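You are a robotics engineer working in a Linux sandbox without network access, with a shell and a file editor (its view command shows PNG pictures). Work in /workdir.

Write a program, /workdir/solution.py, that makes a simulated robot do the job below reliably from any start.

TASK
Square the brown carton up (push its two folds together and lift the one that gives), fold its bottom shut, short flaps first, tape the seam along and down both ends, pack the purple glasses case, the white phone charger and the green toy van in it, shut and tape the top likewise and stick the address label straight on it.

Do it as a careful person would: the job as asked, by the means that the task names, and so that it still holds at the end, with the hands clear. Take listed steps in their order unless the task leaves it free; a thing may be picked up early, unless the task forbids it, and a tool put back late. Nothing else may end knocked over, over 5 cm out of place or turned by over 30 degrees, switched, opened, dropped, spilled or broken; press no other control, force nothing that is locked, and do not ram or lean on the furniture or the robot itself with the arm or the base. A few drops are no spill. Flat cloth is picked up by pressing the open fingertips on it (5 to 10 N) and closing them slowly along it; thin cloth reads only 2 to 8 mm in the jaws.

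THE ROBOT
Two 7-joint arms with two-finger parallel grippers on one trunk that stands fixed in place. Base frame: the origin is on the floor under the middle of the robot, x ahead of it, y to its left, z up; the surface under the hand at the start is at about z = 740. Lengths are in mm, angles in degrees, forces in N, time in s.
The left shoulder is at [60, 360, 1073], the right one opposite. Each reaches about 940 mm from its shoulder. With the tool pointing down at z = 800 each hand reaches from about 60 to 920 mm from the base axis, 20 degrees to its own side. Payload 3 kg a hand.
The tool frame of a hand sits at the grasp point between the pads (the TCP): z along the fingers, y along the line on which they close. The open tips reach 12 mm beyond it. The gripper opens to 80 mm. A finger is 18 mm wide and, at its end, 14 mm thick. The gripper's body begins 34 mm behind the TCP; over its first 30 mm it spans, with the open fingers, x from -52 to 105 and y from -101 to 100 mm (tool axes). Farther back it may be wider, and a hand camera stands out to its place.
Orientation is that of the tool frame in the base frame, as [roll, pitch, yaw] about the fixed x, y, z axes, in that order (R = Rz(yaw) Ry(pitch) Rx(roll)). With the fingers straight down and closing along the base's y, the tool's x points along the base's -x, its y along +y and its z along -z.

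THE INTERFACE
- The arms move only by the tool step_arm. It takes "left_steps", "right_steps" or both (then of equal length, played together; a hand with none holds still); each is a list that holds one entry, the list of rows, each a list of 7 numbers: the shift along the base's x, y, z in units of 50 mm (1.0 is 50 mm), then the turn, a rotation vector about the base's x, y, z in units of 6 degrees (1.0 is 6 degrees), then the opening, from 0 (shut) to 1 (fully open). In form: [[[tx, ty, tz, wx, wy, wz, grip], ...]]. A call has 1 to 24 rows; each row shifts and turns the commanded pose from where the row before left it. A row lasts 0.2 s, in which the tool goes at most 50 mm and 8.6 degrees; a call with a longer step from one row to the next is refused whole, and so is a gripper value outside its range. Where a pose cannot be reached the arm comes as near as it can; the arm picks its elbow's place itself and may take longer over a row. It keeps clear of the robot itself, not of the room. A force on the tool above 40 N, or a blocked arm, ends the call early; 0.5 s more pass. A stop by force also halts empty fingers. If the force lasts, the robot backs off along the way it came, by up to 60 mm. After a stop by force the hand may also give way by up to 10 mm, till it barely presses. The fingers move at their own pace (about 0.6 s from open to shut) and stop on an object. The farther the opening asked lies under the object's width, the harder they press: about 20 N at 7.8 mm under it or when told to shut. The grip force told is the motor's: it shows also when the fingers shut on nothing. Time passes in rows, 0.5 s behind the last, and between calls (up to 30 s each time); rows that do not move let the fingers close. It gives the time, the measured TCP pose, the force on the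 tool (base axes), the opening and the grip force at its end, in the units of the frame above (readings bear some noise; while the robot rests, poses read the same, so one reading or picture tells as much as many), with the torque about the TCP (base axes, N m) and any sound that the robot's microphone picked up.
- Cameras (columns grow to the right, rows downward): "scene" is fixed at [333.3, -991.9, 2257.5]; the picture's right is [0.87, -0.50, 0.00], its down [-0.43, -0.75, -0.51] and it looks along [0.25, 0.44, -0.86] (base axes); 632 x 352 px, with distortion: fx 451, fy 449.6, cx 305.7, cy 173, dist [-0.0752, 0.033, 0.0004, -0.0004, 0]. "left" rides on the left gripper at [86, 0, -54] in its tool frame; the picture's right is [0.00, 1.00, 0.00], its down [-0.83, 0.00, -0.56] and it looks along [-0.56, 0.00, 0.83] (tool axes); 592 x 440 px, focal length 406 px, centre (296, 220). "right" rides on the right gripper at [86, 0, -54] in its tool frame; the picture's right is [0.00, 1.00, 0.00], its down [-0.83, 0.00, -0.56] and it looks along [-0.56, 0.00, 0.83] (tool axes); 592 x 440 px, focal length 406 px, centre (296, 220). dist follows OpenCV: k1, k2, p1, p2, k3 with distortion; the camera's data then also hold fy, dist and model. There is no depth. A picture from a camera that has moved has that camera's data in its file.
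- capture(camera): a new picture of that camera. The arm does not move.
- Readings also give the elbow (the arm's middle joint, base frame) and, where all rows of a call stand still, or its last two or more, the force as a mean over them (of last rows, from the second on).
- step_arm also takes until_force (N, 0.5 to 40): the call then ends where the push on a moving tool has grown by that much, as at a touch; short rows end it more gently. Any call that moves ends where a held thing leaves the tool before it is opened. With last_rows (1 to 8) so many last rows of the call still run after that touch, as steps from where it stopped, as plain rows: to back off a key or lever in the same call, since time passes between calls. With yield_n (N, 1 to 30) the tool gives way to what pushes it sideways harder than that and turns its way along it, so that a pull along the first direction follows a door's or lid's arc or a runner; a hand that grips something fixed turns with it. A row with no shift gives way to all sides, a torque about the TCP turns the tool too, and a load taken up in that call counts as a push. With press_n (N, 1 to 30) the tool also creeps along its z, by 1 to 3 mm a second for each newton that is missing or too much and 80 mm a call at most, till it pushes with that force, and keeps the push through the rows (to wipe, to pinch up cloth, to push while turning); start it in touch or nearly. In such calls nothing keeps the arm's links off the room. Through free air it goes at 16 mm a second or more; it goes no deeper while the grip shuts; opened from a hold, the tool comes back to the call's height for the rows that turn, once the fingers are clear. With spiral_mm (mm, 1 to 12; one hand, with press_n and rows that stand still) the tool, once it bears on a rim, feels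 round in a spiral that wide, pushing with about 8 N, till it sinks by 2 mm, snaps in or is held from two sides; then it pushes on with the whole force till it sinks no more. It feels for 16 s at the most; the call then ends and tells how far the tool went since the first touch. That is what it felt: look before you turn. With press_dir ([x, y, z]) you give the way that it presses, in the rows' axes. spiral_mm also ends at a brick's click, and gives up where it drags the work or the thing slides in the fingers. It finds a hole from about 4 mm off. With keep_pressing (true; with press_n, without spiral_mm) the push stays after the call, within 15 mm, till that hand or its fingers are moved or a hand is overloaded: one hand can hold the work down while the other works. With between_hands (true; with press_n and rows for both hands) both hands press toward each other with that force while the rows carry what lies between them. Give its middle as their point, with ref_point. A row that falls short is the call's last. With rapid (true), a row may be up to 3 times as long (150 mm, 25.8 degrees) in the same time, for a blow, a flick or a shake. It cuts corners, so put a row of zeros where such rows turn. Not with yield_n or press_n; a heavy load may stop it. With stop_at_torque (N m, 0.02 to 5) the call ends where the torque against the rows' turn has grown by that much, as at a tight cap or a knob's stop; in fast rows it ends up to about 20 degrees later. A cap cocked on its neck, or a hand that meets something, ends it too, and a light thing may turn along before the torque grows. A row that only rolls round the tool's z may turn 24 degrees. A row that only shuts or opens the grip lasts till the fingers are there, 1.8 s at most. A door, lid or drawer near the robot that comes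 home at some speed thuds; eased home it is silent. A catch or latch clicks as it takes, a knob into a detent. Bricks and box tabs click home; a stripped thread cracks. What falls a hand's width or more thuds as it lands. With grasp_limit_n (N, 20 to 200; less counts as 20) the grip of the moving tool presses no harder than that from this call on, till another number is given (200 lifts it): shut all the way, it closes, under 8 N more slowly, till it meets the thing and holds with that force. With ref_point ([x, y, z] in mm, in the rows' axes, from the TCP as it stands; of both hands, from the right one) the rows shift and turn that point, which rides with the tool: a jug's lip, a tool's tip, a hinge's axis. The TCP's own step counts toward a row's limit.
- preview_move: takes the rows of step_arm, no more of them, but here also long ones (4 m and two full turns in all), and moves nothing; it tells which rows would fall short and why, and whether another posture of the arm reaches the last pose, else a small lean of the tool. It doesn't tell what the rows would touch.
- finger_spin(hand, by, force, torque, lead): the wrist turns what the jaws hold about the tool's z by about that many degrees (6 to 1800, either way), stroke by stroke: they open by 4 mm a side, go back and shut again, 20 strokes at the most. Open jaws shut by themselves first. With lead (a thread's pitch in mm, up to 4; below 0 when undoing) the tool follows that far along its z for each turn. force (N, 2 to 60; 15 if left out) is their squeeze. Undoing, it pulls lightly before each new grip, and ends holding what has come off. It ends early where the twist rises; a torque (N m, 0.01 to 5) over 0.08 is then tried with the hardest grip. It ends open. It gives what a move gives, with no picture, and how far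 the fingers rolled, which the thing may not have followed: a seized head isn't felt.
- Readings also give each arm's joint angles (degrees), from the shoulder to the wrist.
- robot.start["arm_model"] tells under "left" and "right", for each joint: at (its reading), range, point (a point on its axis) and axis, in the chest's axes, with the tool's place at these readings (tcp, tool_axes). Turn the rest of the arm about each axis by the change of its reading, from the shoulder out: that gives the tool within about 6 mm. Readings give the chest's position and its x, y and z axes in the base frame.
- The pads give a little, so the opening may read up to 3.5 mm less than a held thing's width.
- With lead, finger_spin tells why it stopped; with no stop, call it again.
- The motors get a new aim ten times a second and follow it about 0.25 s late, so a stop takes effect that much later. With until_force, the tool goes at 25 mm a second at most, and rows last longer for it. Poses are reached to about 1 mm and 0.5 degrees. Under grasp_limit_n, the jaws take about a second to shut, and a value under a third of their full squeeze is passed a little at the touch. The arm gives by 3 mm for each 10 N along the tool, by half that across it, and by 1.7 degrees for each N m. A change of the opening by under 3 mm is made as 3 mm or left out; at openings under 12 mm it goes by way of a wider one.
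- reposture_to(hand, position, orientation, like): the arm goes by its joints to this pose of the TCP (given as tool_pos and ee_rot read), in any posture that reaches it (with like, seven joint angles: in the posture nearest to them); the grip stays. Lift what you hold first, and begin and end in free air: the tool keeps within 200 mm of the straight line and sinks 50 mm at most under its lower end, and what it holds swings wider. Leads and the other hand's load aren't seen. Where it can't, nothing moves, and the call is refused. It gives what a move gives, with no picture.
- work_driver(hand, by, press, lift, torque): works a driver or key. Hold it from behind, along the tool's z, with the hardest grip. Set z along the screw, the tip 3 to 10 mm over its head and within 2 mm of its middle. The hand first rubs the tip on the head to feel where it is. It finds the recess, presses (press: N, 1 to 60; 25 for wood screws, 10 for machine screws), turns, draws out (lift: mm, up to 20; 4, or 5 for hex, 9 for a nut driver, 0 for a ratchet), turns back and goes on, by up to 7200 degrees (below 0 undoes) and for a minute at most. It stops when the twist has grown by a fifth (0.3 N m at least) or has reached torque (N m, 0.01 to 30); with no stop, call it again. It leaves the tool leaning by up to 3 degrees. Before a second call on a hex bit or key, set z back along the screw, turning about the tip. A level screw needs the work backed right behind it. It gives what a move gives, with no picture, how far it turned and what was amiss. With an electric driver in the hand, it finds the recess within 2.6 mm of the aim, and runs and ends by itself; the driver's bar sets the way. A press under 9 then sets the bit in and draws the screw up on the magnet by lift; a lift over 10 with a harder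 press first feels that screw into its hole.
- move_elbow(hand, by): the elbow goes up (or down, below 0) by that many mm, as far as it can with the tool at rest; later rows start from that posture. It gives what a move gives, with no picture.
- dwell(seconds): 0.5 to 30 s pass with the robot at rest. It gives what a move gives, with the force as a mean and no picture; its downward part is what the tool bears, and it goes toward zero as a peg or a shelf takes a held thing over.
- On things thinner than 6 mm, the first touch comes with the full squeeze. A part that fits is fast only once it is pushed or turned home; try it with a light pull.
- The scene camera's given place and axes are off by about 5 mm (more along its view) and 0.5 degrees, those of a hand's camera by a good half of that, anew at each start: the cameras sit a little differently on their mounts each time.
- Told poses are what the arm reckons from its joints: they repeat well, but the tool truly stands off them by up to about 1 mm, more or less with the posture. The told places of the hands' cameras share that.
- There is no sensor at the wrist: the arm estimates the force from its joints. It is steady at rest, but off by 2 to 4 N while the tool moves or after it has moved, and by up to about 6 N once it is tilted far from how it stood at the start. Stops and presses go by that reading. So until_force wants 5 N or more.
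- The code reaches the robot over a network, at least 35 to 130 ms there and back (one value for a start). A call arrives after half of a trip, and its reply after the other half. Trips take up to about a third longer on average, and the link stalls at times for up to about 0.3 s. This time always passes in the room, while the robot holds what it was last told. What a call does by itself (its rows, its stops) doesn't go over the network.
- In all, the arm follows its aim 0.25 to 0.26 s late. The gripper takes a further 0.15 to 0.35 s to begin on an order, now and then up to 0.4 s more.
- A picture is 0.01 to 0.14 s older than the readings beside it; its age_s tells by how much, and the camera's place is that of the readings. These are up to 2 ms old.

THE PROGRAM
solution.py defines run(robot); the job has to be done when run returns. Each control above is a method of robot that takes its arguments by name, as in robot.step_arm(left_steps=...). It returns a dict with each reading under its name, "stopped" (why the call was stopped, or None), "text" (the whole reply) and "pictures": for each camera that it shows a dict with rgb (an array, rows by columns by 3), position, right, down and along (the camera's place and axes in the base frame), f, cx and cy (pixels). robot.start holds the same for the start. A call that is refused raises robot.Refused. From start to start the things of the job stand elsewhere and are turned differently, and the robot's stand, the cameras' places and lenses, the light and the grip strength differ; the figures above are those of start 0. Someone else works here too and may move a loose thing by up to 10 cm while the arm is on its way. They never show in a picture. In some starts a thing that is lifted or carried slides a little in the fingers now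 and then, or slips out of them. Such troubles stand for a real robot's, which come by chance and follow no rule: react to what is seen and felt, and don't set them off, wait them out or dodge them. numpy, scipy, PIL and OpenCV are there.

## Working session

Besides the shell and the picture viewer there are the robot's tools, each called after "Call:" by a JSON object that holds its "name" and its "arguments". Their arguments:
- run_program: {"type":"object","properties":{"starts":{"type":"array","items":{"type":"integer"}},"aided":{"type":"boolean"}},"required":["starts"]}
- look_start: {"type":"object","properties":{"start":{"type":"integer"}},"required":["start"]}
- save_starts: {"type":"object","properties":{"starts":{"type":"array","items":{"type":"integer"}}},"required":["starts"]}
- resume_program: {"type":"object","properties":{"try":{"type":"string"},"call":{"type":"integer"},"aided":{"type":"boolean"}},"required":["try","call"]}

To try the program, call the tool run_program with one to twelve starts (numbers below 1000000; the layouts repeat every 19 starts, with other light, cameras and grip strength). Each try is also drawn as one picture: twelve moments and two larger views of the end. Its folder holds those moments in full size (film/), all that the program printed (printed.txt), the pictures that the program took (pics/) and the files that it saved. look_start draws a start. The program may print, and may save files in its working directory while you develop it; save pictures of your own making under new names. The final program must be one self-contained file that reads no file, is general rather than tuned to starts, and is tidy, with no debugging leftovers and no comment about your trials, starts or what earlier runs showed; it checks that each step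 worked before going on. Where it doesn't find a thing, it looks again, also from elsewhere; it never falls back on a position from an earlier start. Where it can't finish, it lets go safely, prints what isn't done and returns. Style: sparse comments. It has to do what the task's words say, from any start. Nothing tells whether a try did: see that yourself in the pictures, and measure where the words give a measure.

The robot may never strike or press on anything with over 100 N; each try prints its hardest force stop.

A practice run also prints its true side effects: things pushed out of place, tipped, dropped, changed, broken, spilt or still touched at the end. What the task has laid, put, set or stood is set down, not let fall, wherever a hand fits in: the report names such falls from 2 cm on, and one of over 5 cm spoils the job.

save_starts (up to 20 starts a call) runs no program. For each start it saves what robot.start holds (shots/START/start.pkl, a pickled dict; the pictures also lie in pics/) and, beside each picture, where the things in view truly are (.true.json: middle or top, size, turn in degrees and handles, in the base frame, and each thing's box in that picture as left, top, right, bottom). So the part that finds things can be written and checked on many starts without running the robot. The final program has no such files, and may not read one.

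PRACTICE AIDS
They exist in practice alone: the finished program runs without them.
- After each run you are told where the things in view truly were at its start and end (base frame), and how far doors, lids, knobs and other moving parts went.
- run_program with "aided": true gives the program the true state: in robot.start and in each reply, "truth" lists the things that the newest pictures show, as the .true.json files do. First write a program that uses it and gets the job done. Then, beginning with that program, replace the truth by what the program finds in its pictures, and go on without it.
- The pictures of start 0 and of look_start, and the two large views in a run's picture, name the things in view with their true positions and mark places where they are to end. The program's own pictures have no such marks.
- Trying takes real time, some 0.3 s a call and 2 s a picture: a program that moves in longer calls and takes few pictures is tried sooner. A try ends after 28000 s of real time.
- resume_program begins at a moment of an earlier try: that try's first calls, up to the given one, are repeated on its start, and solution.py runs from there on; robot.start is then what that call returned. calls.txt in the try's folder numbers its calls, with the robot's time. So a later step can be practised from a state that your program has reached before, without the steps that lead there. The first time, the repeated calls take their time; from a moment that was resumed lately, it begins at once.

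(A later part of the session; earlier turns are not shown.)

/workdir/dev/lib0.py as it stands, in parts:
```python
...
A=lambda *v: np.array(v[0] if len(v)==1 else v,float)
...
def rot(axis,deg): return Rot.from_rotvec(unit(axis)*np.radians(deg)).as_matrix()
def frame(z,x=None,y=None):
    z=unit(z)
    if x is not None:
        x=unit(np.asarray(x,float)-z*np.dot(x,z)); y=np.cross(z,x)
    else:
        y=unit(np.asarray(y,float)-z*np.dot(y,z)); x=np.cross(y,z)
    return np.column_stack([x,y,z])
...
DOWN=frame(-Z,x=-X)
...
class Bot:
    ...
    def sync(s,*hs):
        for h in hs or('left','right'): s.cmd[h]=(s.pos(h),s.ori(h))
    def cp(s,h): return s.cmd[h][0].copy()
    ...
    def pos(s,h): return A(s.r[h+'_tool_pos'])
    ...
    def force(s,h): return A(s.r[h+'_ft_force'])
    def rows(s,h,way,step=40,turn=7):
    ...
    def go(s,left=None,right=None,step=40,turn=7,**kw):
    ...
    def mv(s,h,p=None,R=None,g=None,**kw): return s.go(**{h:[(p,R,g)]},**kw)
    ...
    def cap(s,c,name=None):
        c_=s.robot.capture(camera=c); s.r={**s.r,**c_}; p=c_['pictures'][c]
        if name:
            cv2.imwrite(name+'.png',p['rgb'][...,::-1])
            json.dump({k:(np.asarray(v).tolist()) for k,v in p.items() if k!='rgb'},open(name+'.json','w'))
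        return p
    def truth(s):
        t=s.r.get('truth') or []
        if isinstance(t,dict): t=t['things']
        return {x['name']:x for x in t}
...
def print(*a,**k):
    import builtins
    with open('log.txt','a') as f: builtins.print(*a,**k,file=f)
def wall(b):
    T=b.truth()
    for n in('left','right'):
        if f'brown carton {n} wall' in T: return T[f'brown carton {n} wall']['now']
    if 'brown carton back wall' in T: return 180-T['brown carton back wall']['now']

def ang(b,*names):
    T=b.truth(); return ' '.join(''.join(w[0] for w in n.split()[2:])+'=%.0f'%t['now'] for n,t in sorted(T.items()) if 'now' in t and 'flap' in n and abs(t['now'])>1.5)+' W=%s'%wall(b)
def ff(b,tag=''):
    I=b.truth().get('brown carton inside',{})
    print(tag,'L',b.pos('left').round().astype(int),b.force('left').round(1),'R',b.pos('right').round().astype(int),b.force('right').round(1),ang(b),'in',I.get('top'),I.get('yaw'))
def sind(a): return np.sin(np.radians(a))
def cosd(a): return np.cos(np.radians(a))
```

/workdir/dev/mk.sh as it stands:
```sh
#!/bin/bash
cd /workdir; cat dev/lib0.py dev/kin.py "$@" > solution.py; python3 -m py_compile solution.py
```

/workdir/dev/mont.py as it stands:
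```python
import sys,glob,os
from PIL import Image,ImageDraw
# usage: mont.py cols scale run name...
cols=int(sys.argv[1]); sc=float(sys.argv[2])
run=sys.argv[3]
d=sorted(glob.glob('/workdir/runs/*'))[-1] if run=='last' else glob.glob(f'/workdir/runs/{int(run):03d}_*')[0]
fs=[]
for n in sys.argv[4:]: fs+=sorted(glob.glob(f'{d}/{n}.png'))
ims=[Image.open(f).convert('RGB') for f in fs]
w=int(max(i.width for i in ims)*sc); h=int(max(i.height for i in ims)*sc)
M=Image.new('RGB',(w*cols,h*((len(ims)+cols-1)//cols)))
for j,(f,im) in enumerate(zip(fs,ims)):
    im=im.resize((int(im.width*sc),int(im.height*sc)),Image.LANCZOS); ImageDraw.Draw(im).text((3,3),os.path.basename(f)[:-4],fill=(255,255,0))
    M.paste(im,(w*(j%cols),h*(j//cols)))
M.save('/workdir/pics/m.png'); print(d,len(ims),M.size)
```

Call:
{"name": "resume_program", "arguments": {"try": "015_start9", "call": 10, "aided": true}}

```text
start 9: the program ran to its end; ended at 55 s after 16 calls; force stops 0; side effects: post carton back bottom is still touched; picture: runs/016_start9/film.png
truly, at the start (base frame, mm): brown carton middle [735.0, -185.0, 742.0], turned -90.0 degrees; purple glasses case middle [675.0, 5.0, 758.0], turned 2.0 degrees; brown carton inside top [690.0, -185.0, 828.0], turned -90.0 degrees; white phone charger middle [598.0, 195.0, 754.0], turned 123.0 degrees; green toy van middle [699.0, 145.0, 759.0], turned -99.0 degrees; address label middle [875.0, 55.0, 815.0], turned -90.0 degrees; brown carton back bottom flap middle [641.0, -355.0, 752.0], turned to 0.0 degrees (shut 90.0, open 0.0); brown carton right bottom flap middle [645.0, -390.0, 745.0], turned to -0.0 degrees (shut 90.0, open 0.0); brown carton back wall middle [735.0, -355.0, 752.0], turned to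 178.0 degrees (shut 90.0, open 0.0); brown carton right wall middle [735.0, -391.0, 745.0], turned to 2.0 degrees (shut 90.0, open 0.0); brown carton front bottom flap middle [641.0, -185.0, 742.0], turned to 0.0 degrees (shut 90.0, open 0.0); brown carton left bottom flap middle [645.0, -150.0, 749.0], turned to 0.0 degrees (shut 90.0, open 0.0); brown carton back top flap middle [829.0, -355.0, 752.0], turned to 0.0 degrees (shut 90.0, open 0.0); brown carton right top flap middle [825.0, -390.0, 745.0], turned to -0.0 degrees (shut 90.0, open 0.0); red tape gun middle [749.0, -596.0, 769.0], turned 10.0 degrees; brown carton left wall middle [735.0, -150.0, 749.0], turned to 2.0 degrees (shut 90.0, open 0.0)
truly, at the end (base frame, mm): brown carton middle [665.0, -128.0, 882.0], turned -90.0 degrees; purple glasses case middle [660.0, 270.0, 758.0], turned 2.0 degrees; brown carton inside top [749.0, -128.0, 932.0], turned -90.0 degrees; white phone charger middle [598.0, 195.0, 754.0], turned 123.0 degrees; green toy van middle [699.0, 145.0, 759.0], turned -99.0 degrees; address label middle [875.0, 55.0, 815.0], turned -90.0 degrees; brown carton back bottom flap middle [749.0, -275.0, 983.0], turned to -3.4 degrees (shut 90.0, open 0.0); brown carton front bottom flap middle [659.0, -127.0, 976.0], turned to 0.2 degrees (shut 90.0, open 0.0); brown carton left bottom flap middle [705.0, -80.0, 974.0], turned to -0.0 degrees (shut 90.0, open 0.0); brown carton right bottom flap middle [702.0, -322.0, 977.0], turned to 0.1 degrees (shut 90.0, open 0.0); brown carton back wall middle [752.0, -276.0, 889.0], turned to 150.6 degrees (shut 90.0, open 0.0); brown carton left wall middle [710.0, -82.0, 884.0], turned to 29.4 degrees (shut 90.0, open 0.0); brown carton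 right wall middle [707.0, -324.0, 887.0], turned to 29.4 degrees (shut 90.0, open 0.0); brown carton back top flap middle [758.0, -277.0, 795.0], turned to -0.9 degrees (shut 90.0, open 0.0); brown carton front top flap middle [671.0, -130.0, 789.0], turned to 1.4 degrees (shut 90.0, open 0.0); brown carton left top flap middle [716.0, -82.0, 795.0], turned to -1.3 degrees (shut 90.0, open 0.0)
truly, parts that move: brown carton back bottom flap turns from 90 (shut) to 0 (open) degrees: 0 at the start, -15.8 to 0 on the way, -3.4 at the end; brown carton right bottom flap turns from 90 (shut) to 0 (open) degrees: -0 at the start, -0 to 0.1 on the way, 0.1 at the end; brown carton back wall turns from 90 (shut) to 0 (open) degrees: 178 at the start, 99.2 to 178 on the way, 150.6 at the end; brown carton right wall turns from 90 (shut) to 0 (open) degrees: 2 at the start, 2 to 80.8 on the way, 29.4 at the end; brown carton front bottom flap turns from 90 (shut) to 0 (open) degrees: 0 at the start, 0 to 0.2 on the way, 0.2 at the end; brown carton left bottom flap turns from 90 (shut) to 0 (open) degrees: 0 at the start, 0 to 0 on the way, -0 at the end; brown carton back top flap turns from 90 (shut) to 0 (open) degrees: 0 at the start, -0.9 to 0 on the way, -0.9 at the end; brown carton right top flap turns from 90 (shut) to 0 (open) degrees: -0 at the start, -0 to 1.2 on the way, 1.2 at the end
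```

```bash
cd /workdir; dev/lg; cat $(ls -d runs/* | tail -1)/calls.txt | tail -3; python3 dev/mont.py 2 1 last 'a?' 'b?'
```

```text
(75, 3, 40) L [738 -55 757] [-3.2  0.1 16.4] R [ 735 -355  921] [ 1.5 -3.   7.7]  W=80.8 in [692.0, -194.0, 834.0] -91.0
(30, 0, 20) L [735 -54 754] [0.  2.8 3.2] R [ 734 -464  839] [ 1.8 -6.   4.1]  W=30.8 in [692.0, -188.0, 830.0] -90.0
(20, -25, 20) L [733 -33 754] [-1.2 -6.4  4.6] R [ 734 -498  810] [1.4 0.9 1.4]  W=20.4 in [691.0, -185.0, 828.0] -90.0
free L [ 559  197 1049] [-1.3  1.  -0.4] R [ 580 -296  948] [0.5 0.  2.2]  W=20.4 in [691.0, -185.0, 828.0] -90.0
pre L [ 559  197 1049] [-0.1  1.2  2. ] R [ 585 -265  806] [ 0.3 -1.   0.3]  W=20.4 in [691.0, -185.0, 828.0] -90.0
in L [ 559  197 1048] [-0.1  1.2  1.9] R [ 631 -265  806] [-0.6 -2.   0.6]  W=20.4 in [691.0, -185.0, 828.0] -90.0
pinch L [ 559  197 1049] [0.1 0.9 1.9] R [ 635 -266  853] [-0.6 -0.7  0.7] bbf=-16 ftf=2 W=2.0 in [719.0, -176.0, 884.0] -91.0
5.1 32.7
20 L [ 559  197 1048] [0.4 0.6 1.1] R [ 650 -250  923] [-1.4 -1.   0.7] bbf=-7 ftf=2 W=9.7 in [733.0, -162.0, 918.0] -91.0
45 L [ 559  197 1048] [0.4 0.8 0.9] R [ 667 -231  974] [-0.4  0.3 -0.4] bbf=-3 ftf=2 W=29.6 in [715.0, -162.0, 925.0] -90.0
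60 L [ 559  197 1049] [0.5 0.7 0.8] R [ 693 -219 1002] [-0.5 -1.2 -0.4] bbf=-3 W=30.5 in [725.0, -152.0, 940.0] -90.0
75 L [ 559  197 1049] [0.3 0.3 1.1] R [ 721 -208 1012] [ 1.8 -0.8 -0.5] bbf=-3 W=29.6 in [738.0, -140.0, 945.0] -90.0
90 L [ 559  197 1049] [-0.6  0.9  1.2] R [ 749 -196 1001] [ 0.   1.2 -0.4] bbf=-3 W=29.4 in [749.0, -127.0, 931.0] -90.0
 L [ 559  197 1049] [-0.6  0.9  1.2] R [ 749 -196 1001] [ 0.   1.2 -0.4] bbf=-3 W=29.4 in [749.0, -128.0, 932.0] -90.0
back bottom flap [749.0, -276.0, 940.0] [0.0, -1.0, 0.01] -3.4
front bottom flap [662.0, -128.0, 933.0] [0.0, 1.0, -0.01] 0.2
left bottom flap [707.0, -81.0, 931.0] [0.49, -0.87, 0.04] -0.0
right bottom flap [704.0, -323.0, 934.0] [-0.49, 0.87, -0.04] 0.1
24 54.5 s capture
25 54.7 s capture
26 54.9 s capture
/workdir/runs/016_start9 4 (1264, 880)
```

View /workdir/pics/m.png

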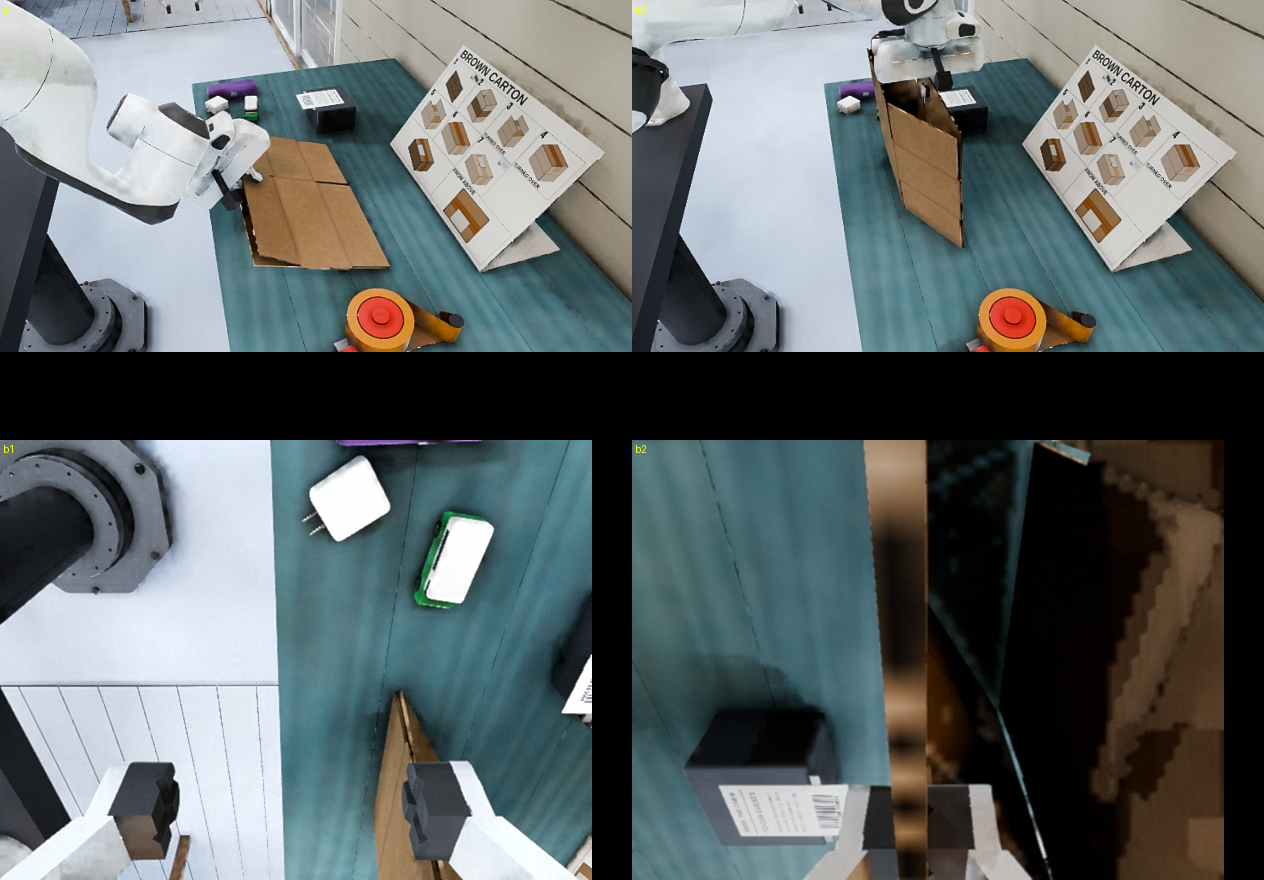

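```bash
cd /workdir; cat > dev/e1.py <<'E'
def geo(b):
    T=b.truth(); I=T['brown carton inside']; th=wall(b)
    u=rot(Z,I['yaw'])@X; n=np.cross(Z,u)
    F=A(I['top'])-86*n-120*u; F[2]=0
    d=u*cosd(th)+n*sind(th)
    return F+120*u+85*d,I['yaw'],th
def shorts(C,yaw,th,z,g=None):
    u=rot(Z,yaw)@X; d=rot(Z,th)@u; R=frame(-Z,x=-d)
    return (C-119*u+z*Z,R,g),(C+119*u+z*Z,R,g)
def run(robot):
    b=Bot(robot)
    b.go(right=[(b.cp('right')-7*Z,)],step=3); b.go(right=[(None,None,40,4),(b.cp('right')+60*Z,None,40)],step=10); ff(b,'set')
    C0=A(690,-110,0)
    def seq(S,**k):
        W=[shorts(*s) for s in S]; b.go(left=[w[0] for w in W],right=[w[1] for w in W],**k)
    for top in (90,120,150):
        C,yaw,th=geo(b)
        seq([(C,yaw,th,1060,50),(C,yaw,th,992,50)],step=20)
        b.go(left=[(None,None,0,5)],right=[(None,None,0,5)]); ff(b,'pinch')
        seq([(C,yaw,th,996,0),(C0,-90,60,996,0)],step=15,turn=4); ff(b,60)
        seq([(C0,-90,90,996,0)],step=15,turn=4); ff(b,90)
        if top>90: seq([(C0,-90,top,996,0)],step=15,turn=4); ff(b,top)
        b.cap('scene','a%d'%top)
        seq([(C0,-90,top*.5,996,0),(C0,-90,top*.5,992,0)],step=15,turn=4); ff(b,'back')
        b.go(left=[(None,None,80,4),(b.cp('left')+70*Z,)],right=[(None,None,80,4),(b.cp('right')+70*Z,)],step=15); ff(b,'free')
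    b.cap('scene','a200')
E
dev/mk.sh dev/e1.py
```

```text
(no output)
```

Call:
{"name": "resume_program", "arguments": {"try": "016_start9", "call": 26, "aided": true}}

```text
start 9: the program ran to its end; ended at 122 s after 27 calls; force stops 1, the hardest at 45 N; side effects: none; picture: runs/017_start9/film.png
truly, at the start (base frame, mm): brown carton middle [735.0, -185.0, 742.0], turned -90.0 degrees; purple glasses case middle [675.0, 5.0, 758.0], turned 2.0 degrees; brown carton inside top [690.0, -185.0, 828.0], turned -90.0 degrees; white phone charger middle [598.0, 195.0, 754.0], turned 123.0 degrees; green toy van middle [699.0, 145.0, 759.0], turned -99.0 degrees; address label middle [875.0, 55.0, 815.0], turned -90.0 degrees; brown carton back bottom flap middle [641.0, -355.0, 752.0], turned to 0.0 degrees (shut 90.0, open 0.0); brown carton right bottom flap middle [645.0, -390.0, 745.0], turned to -0.0 degrees (shut 90.0, open 0.0); brown carton back wall middle [735.0, -355.0, 752.0], turned to 178.0 degrees (shut 90.0, open 0.0); brown carton right wall middle [735.0, -391.0, 745.0], turned to 2.0 degrees (shut 90.0, open 0.0); brown carton front bottom flap middle [641.0, -185.0, 742.0], turned to 0.0 degrees (shut 90.0, open 0.0); brown carton left bottom flap middle [645.0, -150.0, 749.0], turned to 0.0 degrees (shut 90.0, open 0.0); brown carton back top flap middle [829.0, -355.0, 752.0], turned to 0.0 degrees (shut 90.0, open 0.0); brown carton right top flap middle [825.0, -390.0, 745.0], turned to -0.0 degrees (shut 90.0, open 0.0); red tape gun middle [749.0, -596.0, 769.0], turned 10.0 degrees; brown carton left wall middle [735.0, -150.0, 749.0], turned to 2.0 degrees (shut 90.0, open 0.0)
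truly, at the end (base frame, mm): brown carton middle [634.0, -19.0, 876.0], turned -89.0 degrees; purple glasses case middle [660.0, 270.0, 758.0], turned 2.0 degrees; white phone charger middle [598.0, 195.0, 754.0], turned 123.0 degrees; address label middle [875.0, 55.0, 815.0], turned -90.0 degrees; brown carton right bottom flap middle [712.0, -185.0, 962.0], turned to 25.7 degrees (shut 90.0, open 0.0); brown carton front bottom flap middle [634.0, -19.0, 970.0], turned to -0.5 degrees (shut 90.0, open 0.0); brown carton left bottom flap middle [712.0, 60.0, 960.0], turned to -30.8 degrees (shut 90.0, open 0.0); brown carton back bottom flap middle [775.0, -135.0, 968.0], turned to -17.8 degrees (shut 90.0, open 0.0); brown carton right wall middle [699.0, -199.0, 876.0], turned to 45.7 degrees (shut 90.0, open 0.0); brown carton left wall middle [697.0, 44.0, 876.0], turned to 45.7 degrees (shut 90.0, open 0.0); brown carton back wall middle [762.0, -135.0, 876.0], turned to 134.3 degrees (shut 90.0, open 0.0); brown carton right top flap middle [700.0, -198.0, 786.0], turned to 0.7 degrees (shut 90.0, open 0.0); brown carton left top flap middle [698.0, 45.0, 786.0], turned to -1.7 degrees (shut 90.0, open 0.0); brown carton front top flap middle [638.0, -19.0, 783.0], turned to 5.1 degrees (shut 90.0, open 0.0); brown carton back top flap middle [762.0, -135.0, 783.0], turned to 0.3 degrees (shut 90.0, open 0.0); label feeder middle [901.0, 55.0, 777.0], turned -90.0 degrees
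truly, parts that move: brown carton back bottom flap turns from 90 (shut) to 0 (open) degrees: 0 at the start, -31.1 to 0 on the way, -17.8 at the end; brown carton right bottom flap turns from 90 (shut) to 0 (open) degrees: -0 at the start, -1.1 to 54.2 on the way, 25.7 at the end; brown carton back wall turns from 90 (shut) to 0 (open) degrees: 178 at the start, 99.2 to 178 on the way, 134.3 at the end; brown carton right wall turns from 90 (shut) to 0 (open) degrees: 2 at the start, 2 to 80.8 on the way, 45.7 at the end; brown carton front bottom flap turns from 90 (shut) to 0 (open) degrees: 0 at the start, -0.6 to 0.2 on the way, -0.5 at the end; brown carton left bottom flap turns from 90 (shut) to 0 (open) degrees: 0 at the start, -57 to 0 on the way, -30.8 at the end; brown carton back top flap turns from 90 (shut) to 0 (open) degrees: 0 at the start, -3.7 to 0.4 on the way, 0.3 at the end; brown carton right top flap turns from 90 (shut) to 0 (open) degrees: -0 at the start, -0.7 to 7.4 on the way, 0.7 at the end
```

```bash
cd /workdir; dev/lg; cat $(ls -d runs/* | tail -1)/calls.txt | tail -3; python3 dev/mont.py 2 1 last 'a*'
```

```text
set L [ 559  197 1048] [-0.4  0.8  1.1] R [ 750 -196 1054] [ 1.7 -0.1  1.9] bbf=-2 W=27.4 in [758.0, -126.0, 921.0] -90.0
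pinch L [ 707  -76 1025] [-1.   0.2 -0.1] R [ 713 -319 1027] [1.5 0.6 1.1] bbf=-2 W=27.4 in [758.0, -126.0, 921.0] -90.0
60 L [ 687   16 1029] [-0.7  0.   0.3] R [ 692 -227 1030] [ 0.4 -1.   0.9] bbf=-2 W=27.4 in [758.0, -126.0, 921.0] -90.0
90 L [ 687   16 1029] [-1.1 -0.2  0.2] R [ 692 -228 1030] [0.7 0.2 1.2] bbf=-2 W=27.4 in [758.0, -126.0, 921.0] -90.0
back L [ 686   16 1026] [ 0.4 -0.9  0.4] R [ 692 -227 1027] [0.4 0.4 0.8] bbf=-2 W=27.4 in [758.0, -126.0, 921.0] -90.0
free L [ 686   15 1095] [-1.4 -0.1 -0.1] R [ 691 -227 1097] [ 0.6 -0.2  0.9] bbf=-2 W=27.4 in [758.0, -126.0, 921.0] -90.0
   note: ['left hand out of reach, approached as far as the arm can: row 5 (row 5: the arm is stretched; short by 13.0 mm and 2.0 degrees)']
pinch L [ 703  -64 1093] [-1.8 -0.2 -0.7] R [ 712 -319 1094] [1.6 0.1 2.2] bbf=-2 W=27.4 in [758.0, -126.0, 921.0] -90.0
   stopped: stopped in row 9 (right hand): the force on the tool passed its limit at 45 N (the readings are from after the stop); the commanded pose is now the measured one
60 L [ 712  -80 1021] [-0.5 -1.5  4.4] R [ 716 -321 1022] [ 1.4 -1.   6.3] bbf=-2 W=27.0 in [759.0, -125.0, 921.0] -90.0
90 L [ 691   12 1000] [1.  1.  7.3] R [ 693 -228 1002] [ 2.8 -2.  16.8] bbf=-29 lbf=-52 ltf=-10 rbf=53 rtf=7 W=65.0 in [686.0, -132.0, 929.0] -90.0
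120 L [690  11 998] [1.8 0.4 5.4] R [ 692 -228 1000] [ 1.7 -0.5 14.5] bbf=-28 lbf=-53 ltf=-10 rbf=54 rtf=7 W=67.1 in [686.0, -131.0, 929.0] -90.0
back L [691  12 994] [0.1 2.1 7.4] R [ 692 -227  997] [ 3.3  0.5 15.2] bbf=-31 ftf=15 lbf=-57 ltf=-4 rbf=54 rtf=7 W=64.2 in [690.0, -134.0, 929.0] -90.0
free L [ 690   10 1061] [-0.4 -0.5 -0.1] R [ 690 -229 1060] [0.8 0.2 1.4] bbf=-17 ftf=5 lbf=-30 ltf=-2 rbf=25 W=48.0 in [697.0, -128.0, 921.0] -95.0
pinch L [678 -64 993] [-0.5 -3.   3.3] R [ 660 -296 1001] [-0.7  8.4 21.4] bbf=-30 btf=-4 ftf=8 lbf=-57 ltf=-3 rbf=41 W=48.8 in [674.0, -148.0, 939.0] -95.0
60 L [690  10 995] [-0.5 -3.3  1.4] R [ 691 -230  997] [ 0.1 -3.   8.9] bbf=-29 ftf=6 lbf=-35 ltf=-2 rbf=44 W=55.0 in [694.0, -98.0, 921.0] -97.0
90 L [689  10 995] [-1.4  0.5  1. ] R [ 691 -228  998] [0.1 0.9 6.4] bbf=-27 ftf=8 lbf=-35 ltf=-2 rbf=44 W=57.1 in [691.0, -97.0, 921.0] -97.0
150 L [690  10 995] [ 0.1 -0.7 -0.4] R [ 690 -229  994] [ 1.3 -0.3  1.7] bbf=-18 ftf=5 lbf=-31 rbf=28 W=50.1 in None None
back L [689  10 991] [0.1 0.2 0.1] R [ 690 -229  991] [ 0.3 -0.8  2.9] bbf=-18 ftf=5 lbf=-31 ltf=-2 rbf=26 W=46.6 in None None
free L [ 690   10 1061] [-1.1 -1.8 -0.7] R [ 690 -229 1060] [0.9 0.3 1.3] bbf=-18 ftf=5 lbf=-31 ltf=-2 rbf=26 W=45.7 in None None
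51 118.6 s step_arm
52 121.8 s step_arm
53 122.0 s capture
/workdir/runs/017_start9 4 (1264, 704)
```

View /workdir/pics/m.png

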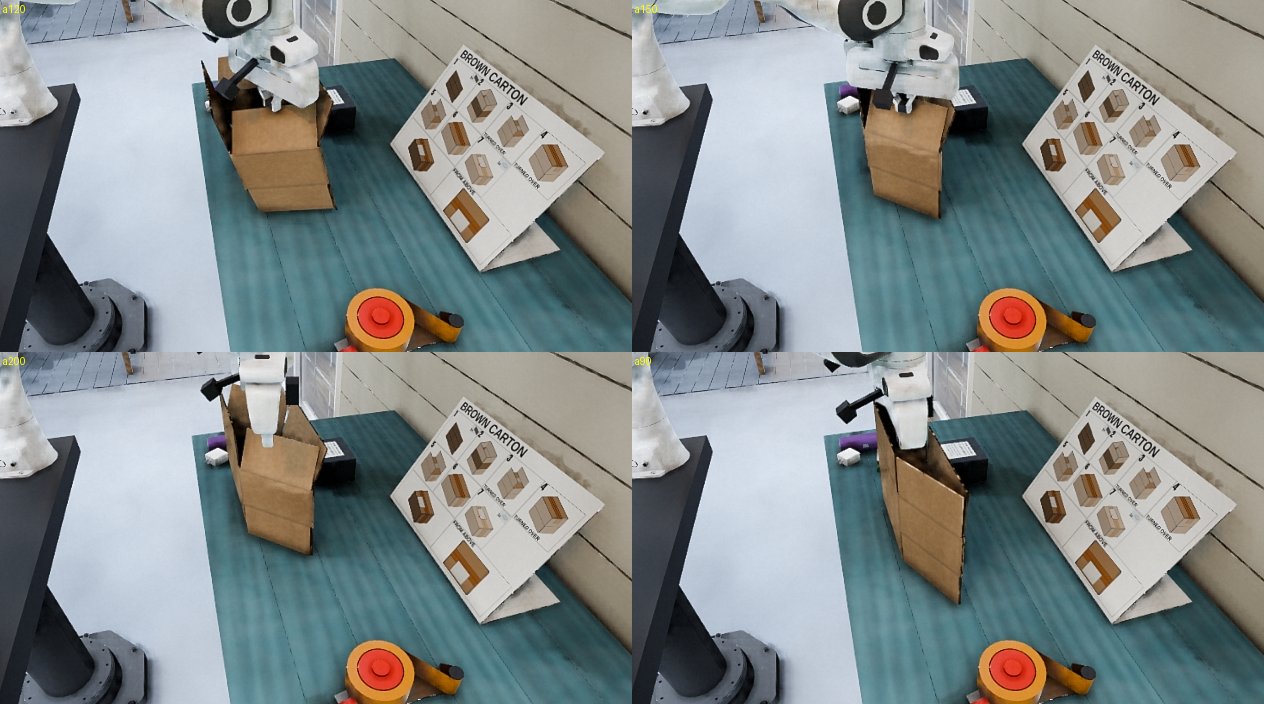

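```bash
cd /workdir; sed -n 27,66p dev/lib0.py; sed -n 26,36p runs/017_start9/calls.txt; cat runs/017_start9/printed.txt | head
```

```text
    def cp(s,h): return s.cmd[h][0].copy()
    def cr(s,h): return s.cmd[h][1].copy()
    def pos(s,h): return A(s.r[h+'_tool_pos'])
    def ori(s,h): return Rot.from_euler('xyz',s.r[h+'_ee_rot'],degrees=True).as_matrix()
    def force(s,h): return A(s.r[h+'_ft_force'])
    def rows(s,h,way,step=40,turn=7):
        p,R=s.cmd[h]; g=s.grip[h]; out=[]
        for w in way:
            q=p if w[0] is None else A(w[0]); Q=R if len(w)<2 or w[1] is None else w[1]
            g2=g if len(w)<3 or w[2] is None else w[2]/80
            rv=np.degrees(Rot.from_matrix(Q@R.T).as_rotvec())
            n=max(1,int(np.ceil(max(np.linalg.norm(q-p)/step,np.linalg.norm(rv)/turn))))
            if len(w)>3: n=max(n,w[3])
            for i in range(n): out.append([*((q-p)/n/50),*(rv/n/6),float(np.clip(g2,0,1))])
            p,R,g=q,Q,g2
        s.cmd[h]=(p,R)
        return [[float(x) for x in r] for r in out]
    def go(s,left=None,right=None,step=40,turn=7,**kw):
        if left is not None and right is not None and len(left)==len(right):
            rows={'left':[],'right':[]}
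            for l,r in zip(left,right):
                keep=dict(s.cmd); n=max(len(s.rows('left',[l],step,turn)),len(s.rows('right',[r],step,turn))); s.cmd=keep
                for h,w in(('left',l),('right',r)):
                    w=(list(w)+[None]*3)[:3]
                    if w[2] is None and rows[h]: w[2]=rows[h][-1][6]*80
                    rows[h]+=s.rows(h,[(*w,n)],step,turn)
        else: rows={h:s.rows(h,w,step,turn) for h,w in(('left',left),('right',right)) if w is not None}
        n=max(len(r) for r in rows.values())
        for h,r in rows.items(): r+= [[0]*6+[r[-1][6]]]*(n-len(r))
        for i in range(0,n,24):
            s.r=s.robot.step_arm(**{h+'_steps':[r[i:i+24]] for h,r in rows.items()},**kw)
            for h,r in rows.items(): s.grip[h]=r[i:i+24][-1][6]
            if s.r['stopped']:
                print('   stopped:',s.r['stopped']); s.sync(); break
        odd=[l for l in s.r['text'].split('\n') if l and not l.startswith(('left_','right_','right j','left j','chest','clock','stopped'))]
        odd=[l for l in odd if not l.startswith('stops so far')]
        if odd: print('   note:',odd)
        if any('out of reach' in l for l in odd): s.sync()
        return s.r['stopped']
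    def mv(s,h,p=None,R=None,g=None,**kw): return s.go(**{h:[(p,R,g)]},**kw)
26 54.9 s capture
27 56.1 s step_arm
28 59.4 s step_arm
29 64.5 s step_arm
30 65.5 s step_arm
31 67.9 s step_arm
32 70.7 s step_arm
33 72.9 s step_arm
34 73.0 s capture
35 76.3 s step_arm
36 79.3 s step_arm
```

```bash
cd /workdir; python3 - <<'E'
s=open('dev/lib0.py').read()
a=s.index("        for i in range(0,n,24):"); z=s.index("    def mv(")
s=s[:a]+'''        for i in range(0,n,24):
            s.r=s.robot.step_arm(**{h+'_steps':[r[i:i+24]] for h,r in rows.items()},**kw)
            for h,r in rows.items(): s.grip[h]=r[i:i+24][-1][6]
            odd=[l for l in s.r['text'].split('\\n') if l and not l.startswith(('left_','right_','right j','left j','chest','clock','stopped','stops so far'))]
            if odd: print('   note:',odd)
            why=s.r['stopped'] or ('reach' if any('out of reach' in l for l in odd) else None)
            if why:
                print('   stopped:',why[:110]); s.sync(); return why
'''+s[z:]
open('dev/lib0.py','w').write(s)
s=open('dev/e1.py').read()
s=s.replace("b.go(right=[(b.cp('right')-7*Z,)],step=3)","b.go(right=[(b.cp('right')+A(-25,60,0),),(b.cp('right')+A(-25,60,-7),)],step=10)").replace("1060,50","1040,50")
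open('dev/e1.py','w').write(s)
E
dev/mk.sh dev/e1.py
```

```text
(no output)
```

Call:
{"name": "resume_program", "arguments": {"try": "016_start9", "call": 26, "aided": true}}

```text
start 9: the program crashed; ended at 60 s after 2 calls; force stops 0; side effects: none; picture: runs/018_start9/film.png
truly, at the start (base frame, mm): brown carton middle [735.0, -185.0, 742.0], turned -90.0 degrees; purple glasses case middle [675.0, 5.0, 758.0], turned 2.0 degrees; brown carton inside top [690.0, -185.0, 828.0], turned -90.0 degrees; white phone charger middle [598.0, 195.0, 754.0], turned 123.0 degrees; green toy van middle [699.0, 145.0, 759.0], turned -99.0 degrees; address label middle [875.0, 55.0, 815.0], turned -90.0 degrees; brown carton back bottom flap middle [641.0, -355.0, 752.0], turned to 0.0 degrees (shut 90.0, open 0.0); brown carton right bottom flap middle [645.0, -390.0, 745.0], turned to -0.0 degrees (shut 90.0, open 0.0); brown carton back wall middle [735.0, -355.0, 752.0], turned to 178.0 degrees (shut 90.0, open 0.0); brown carton right wall middle [735.0, -391.0, 745.0], turned to 2.0 degrees (shut 90.0, open 0.0); brown carton front bottom flap middle [641.0, -185.0, 742.0], turned to 0.0 degrees (shut 90.0, open 0.0); brown carton left bottom flap middle [645.0, -150.0, 749.0], turned to 0.0 degrees (shut 90.0, open 0.0); brown carton back top flap middle [829.0, -355.0, 752.0], turned to 0.0 degrees (shut 90.0, open 0.0); brown carton right top flap middle [825.0, -390.0, 745.0], turned to -0.0 degrees (shut 90.0, open 0.0); red tape gun middle [749.0, -596.0, 769.0], turned 10.0 degrees; brown carton left wall middle [735.0, -150.0, 749.0], turned to 2.0 degrees (shut 90.0, open 0.0)
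truly, at the end (base frame, mm): brown carton middle [646.0, -66.0, 876.0], turned -90.0 degrees; purple glasses case middle [660.0, 270.0, 758.0], turned 2.0 degrees; brown carton inside top [733.0, -66.0, 921.0], turned -90.0 degrees; white phone charger middle [598.0, 195.0, 754.0], turned 123.0 degrees; green toy van middle [699.0, 145.0, 759.0], turned -99.0 degrees; address label middle [875.0, 55.0, 815.0], turned -90.0 degrees; brown carton back bottom flap middle [732.0, -216.0, 970.0], turned to -2.4 degrees (shut 90.0, open 0.0); brown carton front bottom flap middle [646.0, -66.0, 970.0], turned to 0.2 degrees (shut 90.0, open 0.0); brown carton left bottom flap middle [689.0, -20.0, 966.0], turned to -0.0 degrees (shut 90.0, open 0.0); brown carton right bottom flap middle [687.0, -262.0, 966.0], turned to 0.1 degrees (shut 90.0, open 0.0); brown carton back wall middle [730.0, -216.0, 876.0], turned to 152.4 degrees (shut 90.0, open 0.0); brown carton left wall middle [689.0, -20.0, 876.0], turned to 27.6 degrees (shut 90.0, open 0.0); brown carton right wall middle [687.0, -262.0, 876.0], turned to 27.6 degrees (shut 90.0, open 0.0); brown carton back top flap middle [730.0, -216.0, 783.0], turned to -0.5 degrees (shut 90.0, open 0.0); brown carton front top flap middle [647.0, -66.0, 783.0], turned to 1.4 degrees (shut 90.0, open 0.0); brown carton left top flap middle [690.0, -20.0, 787.0], turned to -1.3 degrees (shut 90.0, open 0.0)
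truly, parts that move: brown carton back bottom flap turns from 90 (shut) to 0 (open) degrees: 0 at the start, -3.4 to 0 on the way, -2.4 at the end; brown carton right bottom flap turns from 90 (shut) to 0 (open) degrees: -0 at the start, -0 to 0.1 on the way, 0.1 at the end; brown carton back wall turns from 90 (shut) to 0 (open) degrees: 178 at the start, 150.6 to 178 on the way, 152.4 at the end; brown carton right wall turns from 90 (shut) to 0 (open) degrees: 2 at the start, 2 to 29.4 on the way, 27.6 at the end; brown carton front bottom flap turns from 90 (shut) to 0 (open) degrees: 0 at the start, 0 to 0.2 on the way, 0.2 at the end; brown carton left bottom flap turns from 90 (shut) to 0 (open) degrees: 0 at the start, 0 to 0 on the way, -0 at the end; brown carton back top flap turns from 90 (shut) to 0 (open) degrees: 0 at the start, -0.9 to 0 on the way, -0.5 at the end; brown carton right top flap turns from 90 (shut) to 0 (open) degrees: -0 at the start, -0 to 1.2 on the way, 1.2 at the end
Traceback (most recent call last):
  File "solution.py", line 163, in run
    C,yaw,th=geo(b)
             ~~~^^^
  File "solution.py", line 148, in geo
    T=b.truth(); I=T['brown carton inside']; th=wall(b)
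                   ~^^^^^^^^^^^^^^^^^^^^^^^
KeyError: 'brown carton inside'
```

```bash
cd /workdir; dev/lg; cat $(ls -d runs/* | tail -1)/calls.txt | tail -3; python3 dev/mont.py 2 1 last 'a*'
```

```text
set L [ 559  197 1049] [-0.6  0.8  0.8] R [ 725 -136 1054] [-0.1  0.2  0.9] bbf=-2 W=27.6 in None None
26 54.9 s capture
27 57.1 s step_arm
28 60.4 s step_armTraceback (most recent call last):
  File "/workdir/dev/mont.py", line 10, in <module>
    w=int(max(i.width for i in ims)*sc); h=int(max(i.height for i in ims)*sc)
          ~~~^^^^^^^^^^^^^^^^^^^^^^
ValueError: max() iterable argument is empty
```

View /workdir/pics/m.png

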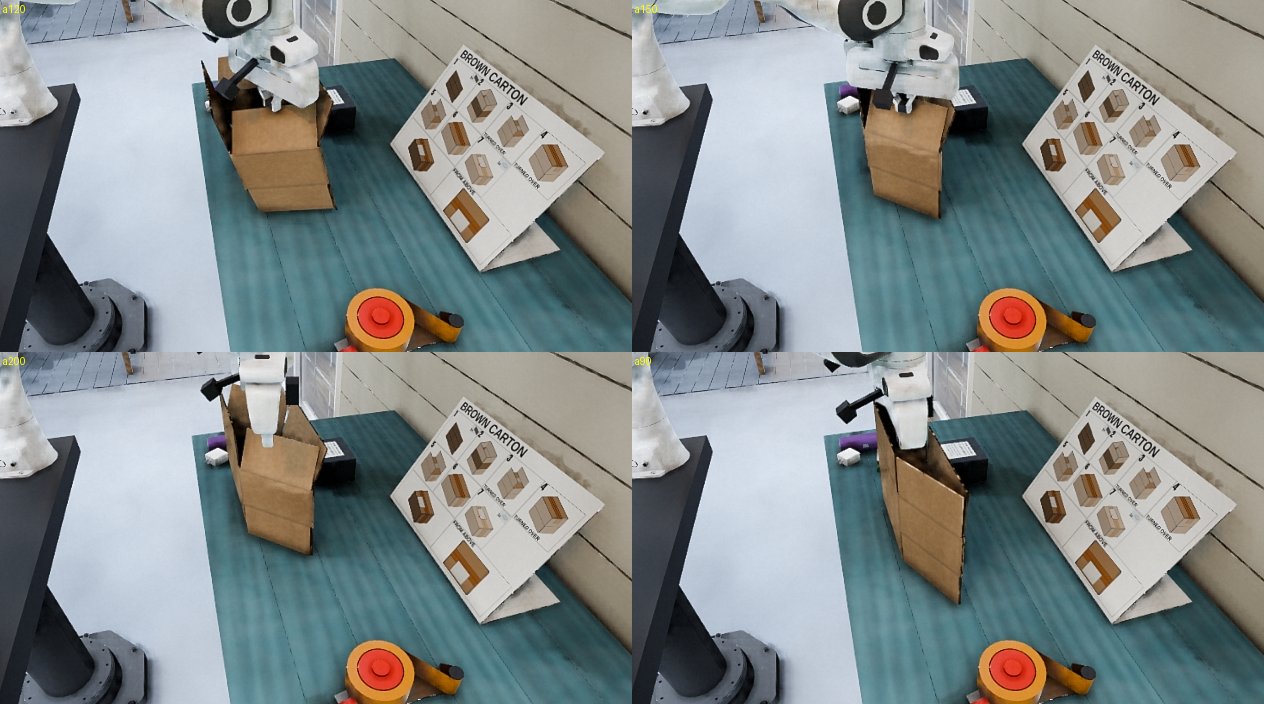

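```bash
cd /workdir; sed -i '2a os.path.exists("/workdir/pics/m.png") and os.remove("/workdir/pics/m.png")' dev/mont.py
cat >> dev/lib0.py <<'E'
def front(b):
    T=b.truth()
    if 'brown carton' in T: return A(T['brown carton']['centre']),T['brown carton']['yaw']
    for n in ('front bottom flap','front top flap'):
        if 'brown carton '+n in T:
            t=T['brown carton '+n]; a=A(t['axis'])*(-1 if 'bottom' in n else 1); return A(t['pivot']),np.degrees(np.arctan2(a[1],a[0]))
    return None,None
def ff(b,tag=''):
    c,y=front(b)
    print(tag,'L',b.pos('left').round().astype(int),b.force('left').round(1),'R',b.pos('right').round().astype(int),b.force('right').round(1),ang(b),'f',c,y)
E
python3 - <<'E'
s=open('/workdir/dev/e1.py').read()
s=s.replace("""    T=b.truth(); I=T['brown carton inside']; th=wall(b)
    u=rot(Z,I['yaw'])@X; n=np.cross(Z,u)
    F=A(I['top'])-86*n-120*u; F[2]=0
""","""    c,yaw=front(b); th=wall(b)
    u=rot(Z,yaw)@X; n=np.cross(Z,u)
    F=c+1.5*n-120*u; F[2]=0
""").replace("I['yaw'],th","yaw,th").replace("1040,50","1040,30").replace("992,50","992,30").replace("C-119*u","C-121*u").replace("C+119*u","C+121*u")
open('/workdir/dev/e1.py','w').write(s)
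E
dev/mk.sh dev/e1.py
```

```text
(no output)
```

Call:
{"name": "resume_program", "arguments": {"try": "016_start9", "call": 26, "aided": true}}

```text
start 9: the program ran to its end; ended at 118 s after 27 calls; force stops 0; side effects: none; picture: runs/019_start9/film.png
truly, at the start (base frame, mm): brown carton middle [735.0, -185.0, 742.0], turned -90.0 degrees; purple glasses case middle [675.0, 5.0, 758.0], turned 2.0 degrees; brown carton inside top [690.0, -185.0, 828.0], turned -90.0 degrees; white phone charger middle [598.0, 195.0, 754.0], turned 123.0 degrees; green toy van middle [699.0, 145.0, 759.0], turned -99.0 degrees; address label middle [875.0, 55.0, 815.0], turned -90.0 degrees; brown carton back bottom flap middle [641.0, -355.0, 752.0], turned to 0.0 degrees (shut 90.0, open 0.0); brown carton right bottom flap middle [645.0, -390.0, 745.0], turned to -0.0 degrees (shut 90.0, open 0.0); brown carton back wall middle [735.0, -355.0, 752.0], turned to 178.0 degrees (shut 90.0, open 0.0); brown carton right wall middle [735.0, -391.0, 745.0], turned to 2.0 degrees (shut 90.0, open 0.0); brown carton front bottom flap middle [641.0, -185.0, 742.0], turned to 0.0 degrees (shut 90.0, open 0.0); brown carton left bottom flap middle [645.0, -150.0, 749.0], turned to 0.0 degrees (shut 90.0, open 0.0); brown carton back top flap middle [829.0, -355.0, 752.0], turned to 0.0 degrees (shut 90.0, open 0.0); brown carton right top flap middle [825.0, -390.0, 745.0], turned to -0.0 degrees (shut 90.0, open 0.0); red tape gun middle [749.0, -596.0, 769.0], turned 10.0 degrees; brown carton left wall middle [735.0, -150.0, 749.0], turned to 2.0 degrees (shut 90.0, open 0.0)
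truly, at the end (base frame, mm): brown carton middle [606.0, -87.0, 876.0], turned -90.0 degrees; purple glasses case middle [660.0, 270.0, 758.0], turned 2.0 degrees; white phone charger middle [598.0, 195.0, 754.0], turned 123.0 degrees; green toy van middle [699.0, 145.0, 759.0], turned -99.0 degrees; address label middle [875.0, 55.0, 815.0], turned -90.0 degrees; brown carton right bottom flap middle [690.0, -230.0, 966.0], turned to 0.6 degrees (shut 90.0, open 0.0); brown carton left bottom flap middle [689.0, 12.0, 966.0], turned to 0.7 degrees (shut 90.0, open 0.0); brown carton front bottom flap middle [606.0, -87.0, 970.0], turned to 0.1 degrees (shut 90.0, open 0.0); brown carton back bottom flap middle [775.0, -131.0, 970.0], turned to -2.4 degrees (shut 90.0, open 0.0); brown carton right wall middle [690.0, -231.0, 876.0], turned to 74.6 degrees (shut 90.0, open 0.0); brown carton left wall middle [689.0, 13.0, 876.0], turned to 74.6 degrees (shut 90.0, open 0.0); brown carton back wall middle [774.0, -131.0, 876.0], turned to 105.4 degrees (shut 90.0, open 0.0); brown carton right top flap middle [690.0, -230.0, 787.0], turned to 0.9 degrees (shut 90.0, open 0.0); brown carton left top flap middle [689.0, 14.0, 787.0], turned to -1.3 degrees (shut 90.0, open 0.0); brown carton front top flap middle [606.0, -87.0, 783.0], turned to 0.5 degrees (shut 90.0, open 0.0); brown carton back top flap middle [774.0, -131.0, 783.0], turned to -0.2 degrees (shut 90.0, open 0.0)
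truly, parts that move: brown carton back bottom flap turns from 90 (shut) to 0 (open) degrees: 0 at the start, -3.4 to 0 on the way, -2.4 at the end; brown carton right bottom flap turns from 90 (shut) to 0 (open) degrees: -0 at the start, -0 to 1.8 on the way, 0.6 at the end; brown carton back wall turns from 90 (shut) to 0 (open) degrees: 178 at the start, 60 to 178 on the way, 105.4 at the end; brown carton right wall turns from 90 (shut) to 0 (open) degrees: 2 at the start, 2 to 135 on the way, 74.6 at the end; brown carton front bottom flap turns from 90 (shut) to 0 (open) degrees: 0 at the start, 0 to 0.2 on the way, 0.1 at the end; brown carton left bottom flap turns from 90 (shut) to 0 (open) degrees: 0 at the start, 0 to 2.6 on the way, 0.7 at the end; brown carton back top flap turns from 90 (shut) to 0 (open) degrees: 0 at the start, -0.9 to 0 on the way, -0.2 at the end; brown carton right top flap turns from 90 (shut) to 0 (open) degrees: -0 at the start, -0 to 1.2 on the way, 0.9 at the end
```

```bash
cd /workdir; dev/lg; cat $(ls -d runs/* | tail -1)/calls.txt | tail -3; python3 dev/mont.py 2 .8 last 'a*'
```

```text
set L [ 559  197 1049] [-0.6  0.8  0.8] R [ 725 -136 1054] [-0.1  0.2  0.9] bbf=-2 W=27.6 f [646. -66. 876.] -90.0
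pinch L [687 -20 992] [-0.8  1.   0.3] R [ 687 -261  992] [ 1.6 -0.7  0.3] bbf=-2 W=26.9 f [645. -66. 876.] -89.0
60 L [689  12 995] [-2.2  1.6 -0.2] R [ 690 -230  996] [ 1.6 -2.7  0. ] bbf=-2 W=59.4 f [615. -67. 880.] -89.0
90 L [689  12 996] [-0.3  2.4 -2. ] R [ 690 -230  996] [ 1.9 -2.3  0.2] bbf=-2 W=89.4 f [ 603. -109.  880.] -90.0
back L [689  11 992] [-0.5  2.9 -0.3] R [ 690 -230  992] [ 0.3 -2.7  0.9] bbf=-2 W=44.5 f [628. -50. 877.] -90.0
free L [ 690   10 1062] [-0.7 -1.6  1. ] R [ 690 -230 1063] [0.3 0.5 1.1] bbf=-2 W=44.5 f [627. -50. 876.] -89.0
pinch L [686  12 992] [-1.3  1.6  0.6] R [ 691 -230  992] [ 1.4 -2.   0.8] bbf=-2 W=44.2 f [626. -50. 876.] -89.0
60 L [689  12 996] [-1.   2.8 -0.5] R [ 690 -230  996] [ 1.6 -2.5 -0.2] bbf=-2 W=59.7 f [614. -68. 881.] -90.0
90 L [689  11 995] [-2.2  1.  -0.1] R [ 690 -230  997] [ 1.4 -3.1  1. ] bbf=-2 W=89.9 f [ 603. -110.  880.] -90.0
120 L [689  11 995] [-1.8  0.8 -0.2] R [ 690 -230  996] [-0.3 -3.8  2.1] bbf=-2 W=120.0 f [ 614. -152.  880.] -90.0
back L [689  11 992] [-2.3  2.3 -0.3] R [ 690 -230  993] [ 1.2 -1.   1.1] bbf=-2 W=59.9 f [614. -68. 877.] -90.0
free L [ 689   11 1062] [-1.  -0.5  0.2] R [ 690 -230 1063] [0.3 0.3 1.7] bbf=-2 W=59.8 f [614. -65. 876.] -90.0
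pinch L [688  13 992] [0.4 0.5 1.6] R [ 689 -228  993] [ 0.4 -2.5  2.1] bbf=-2 W=59.4 f [614. -66. 876.] -89.0
60 L [689  11 996] [ 0.2  1.7 -0.5] R [ 690 -230  996] [ 0.5 -2.2  0. ] bbf=-2 W=59.3 f [614. -68. 880.] -89.0
90 L [689  12 995] [-0.1  3.3 -0.4] R [ 690 -230  996] [ 1.6 -2.6  0.4] bbf=-2 W=89.6 f [ 604. -110.  880.] -90.0
150 L [687  10 995] [-6.9  0.5 -0.7] R [ 691 -231  998] [6.7 0.1 1.3] bbf=-2 lbf=3 rbf=2 W=135.0 f [ 629. -172.  880.] -88.0
back L [689  12 992] [-0.8  2.2 -0.3] R [ 690 -230  993] [ 1.8 -3.   0.9] bbf=-2 W=74.6 f [606. -88. 877.] -90.0
free L [ 689   11 1062] [ 0.4 -0.9  0.4] R [ 690 -230 1062] [ 0.8 -0.2  1.5] bbf=-2 W=74.6 f [606. -87. 876.] -90.0
51 114.1 s step_arm
52 117.3 s step_arm
53 117.4 s capture
/workdir/runs/019_start9 4 (1010, 562)
```

```bash
cd /workdir; python3 - <<'E'
s=open('/workdir/dev/e1.py').read()
s=s[:s.index('def run')]+'''def run(robot):
    b=Bot(robot); C0=A(690,-110,0)
    def seq(S,**k):
        W=[shorts(*s) for s in S]; b.go(left=[w[0] for w in W],right=[w[1] for w in W],**k)
    seq([(C0,-90,120,996,0),(C0,-90,90,996,0),(C0,-90,90,992,0)],step=15,turn=4); ff(b,'back')
    b.go(left=[(None,None,80,4),(b.cp('left')+50*Z,)],right=[(None,None,80,4),(b.cp('right')+50*Z,)],step=15); ff(b,'free')
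    C,yaw,th=geo(b)
    b.go(left=[shorts(C,yaw,th,992,30)[0],(None,None,0,5)],step=15); ff(b,'hold')
    b.go(right=[(b.cp('right')+A(30,-45,0),DOWN,0,4)])
    H=C+A(0,-121,922.5)
    def tip(a,r):
        c=H+r*(Y*sind(a)+Z*cosd(a))+2*(-Y*cosd(a)+Z*sind(a))
        return c+A(30,-14*np.clip((90-a)/8,-1,1),12)
    b.go(right=[(tip(-10,60),)],step=15)
    for top in (60,90,110,130,150):
        b.go(right=[(tip(a,60 if a<90 else 45),) for a in range(max(top//2-10,0),top+1,10)],step=10); ff(b,top)
        b.go(right=[(tip(a,60 if a<90 else 45),) for a in range(top,max(top//2-20,0),-10)],step=10); ff(b,'  back')
    b.cap('scene','a0')
'''
open('/workdir/dev/e1.py','w').write(s)
E
dev/mk.sh dev/e1.py
```

```text
(no output)
```

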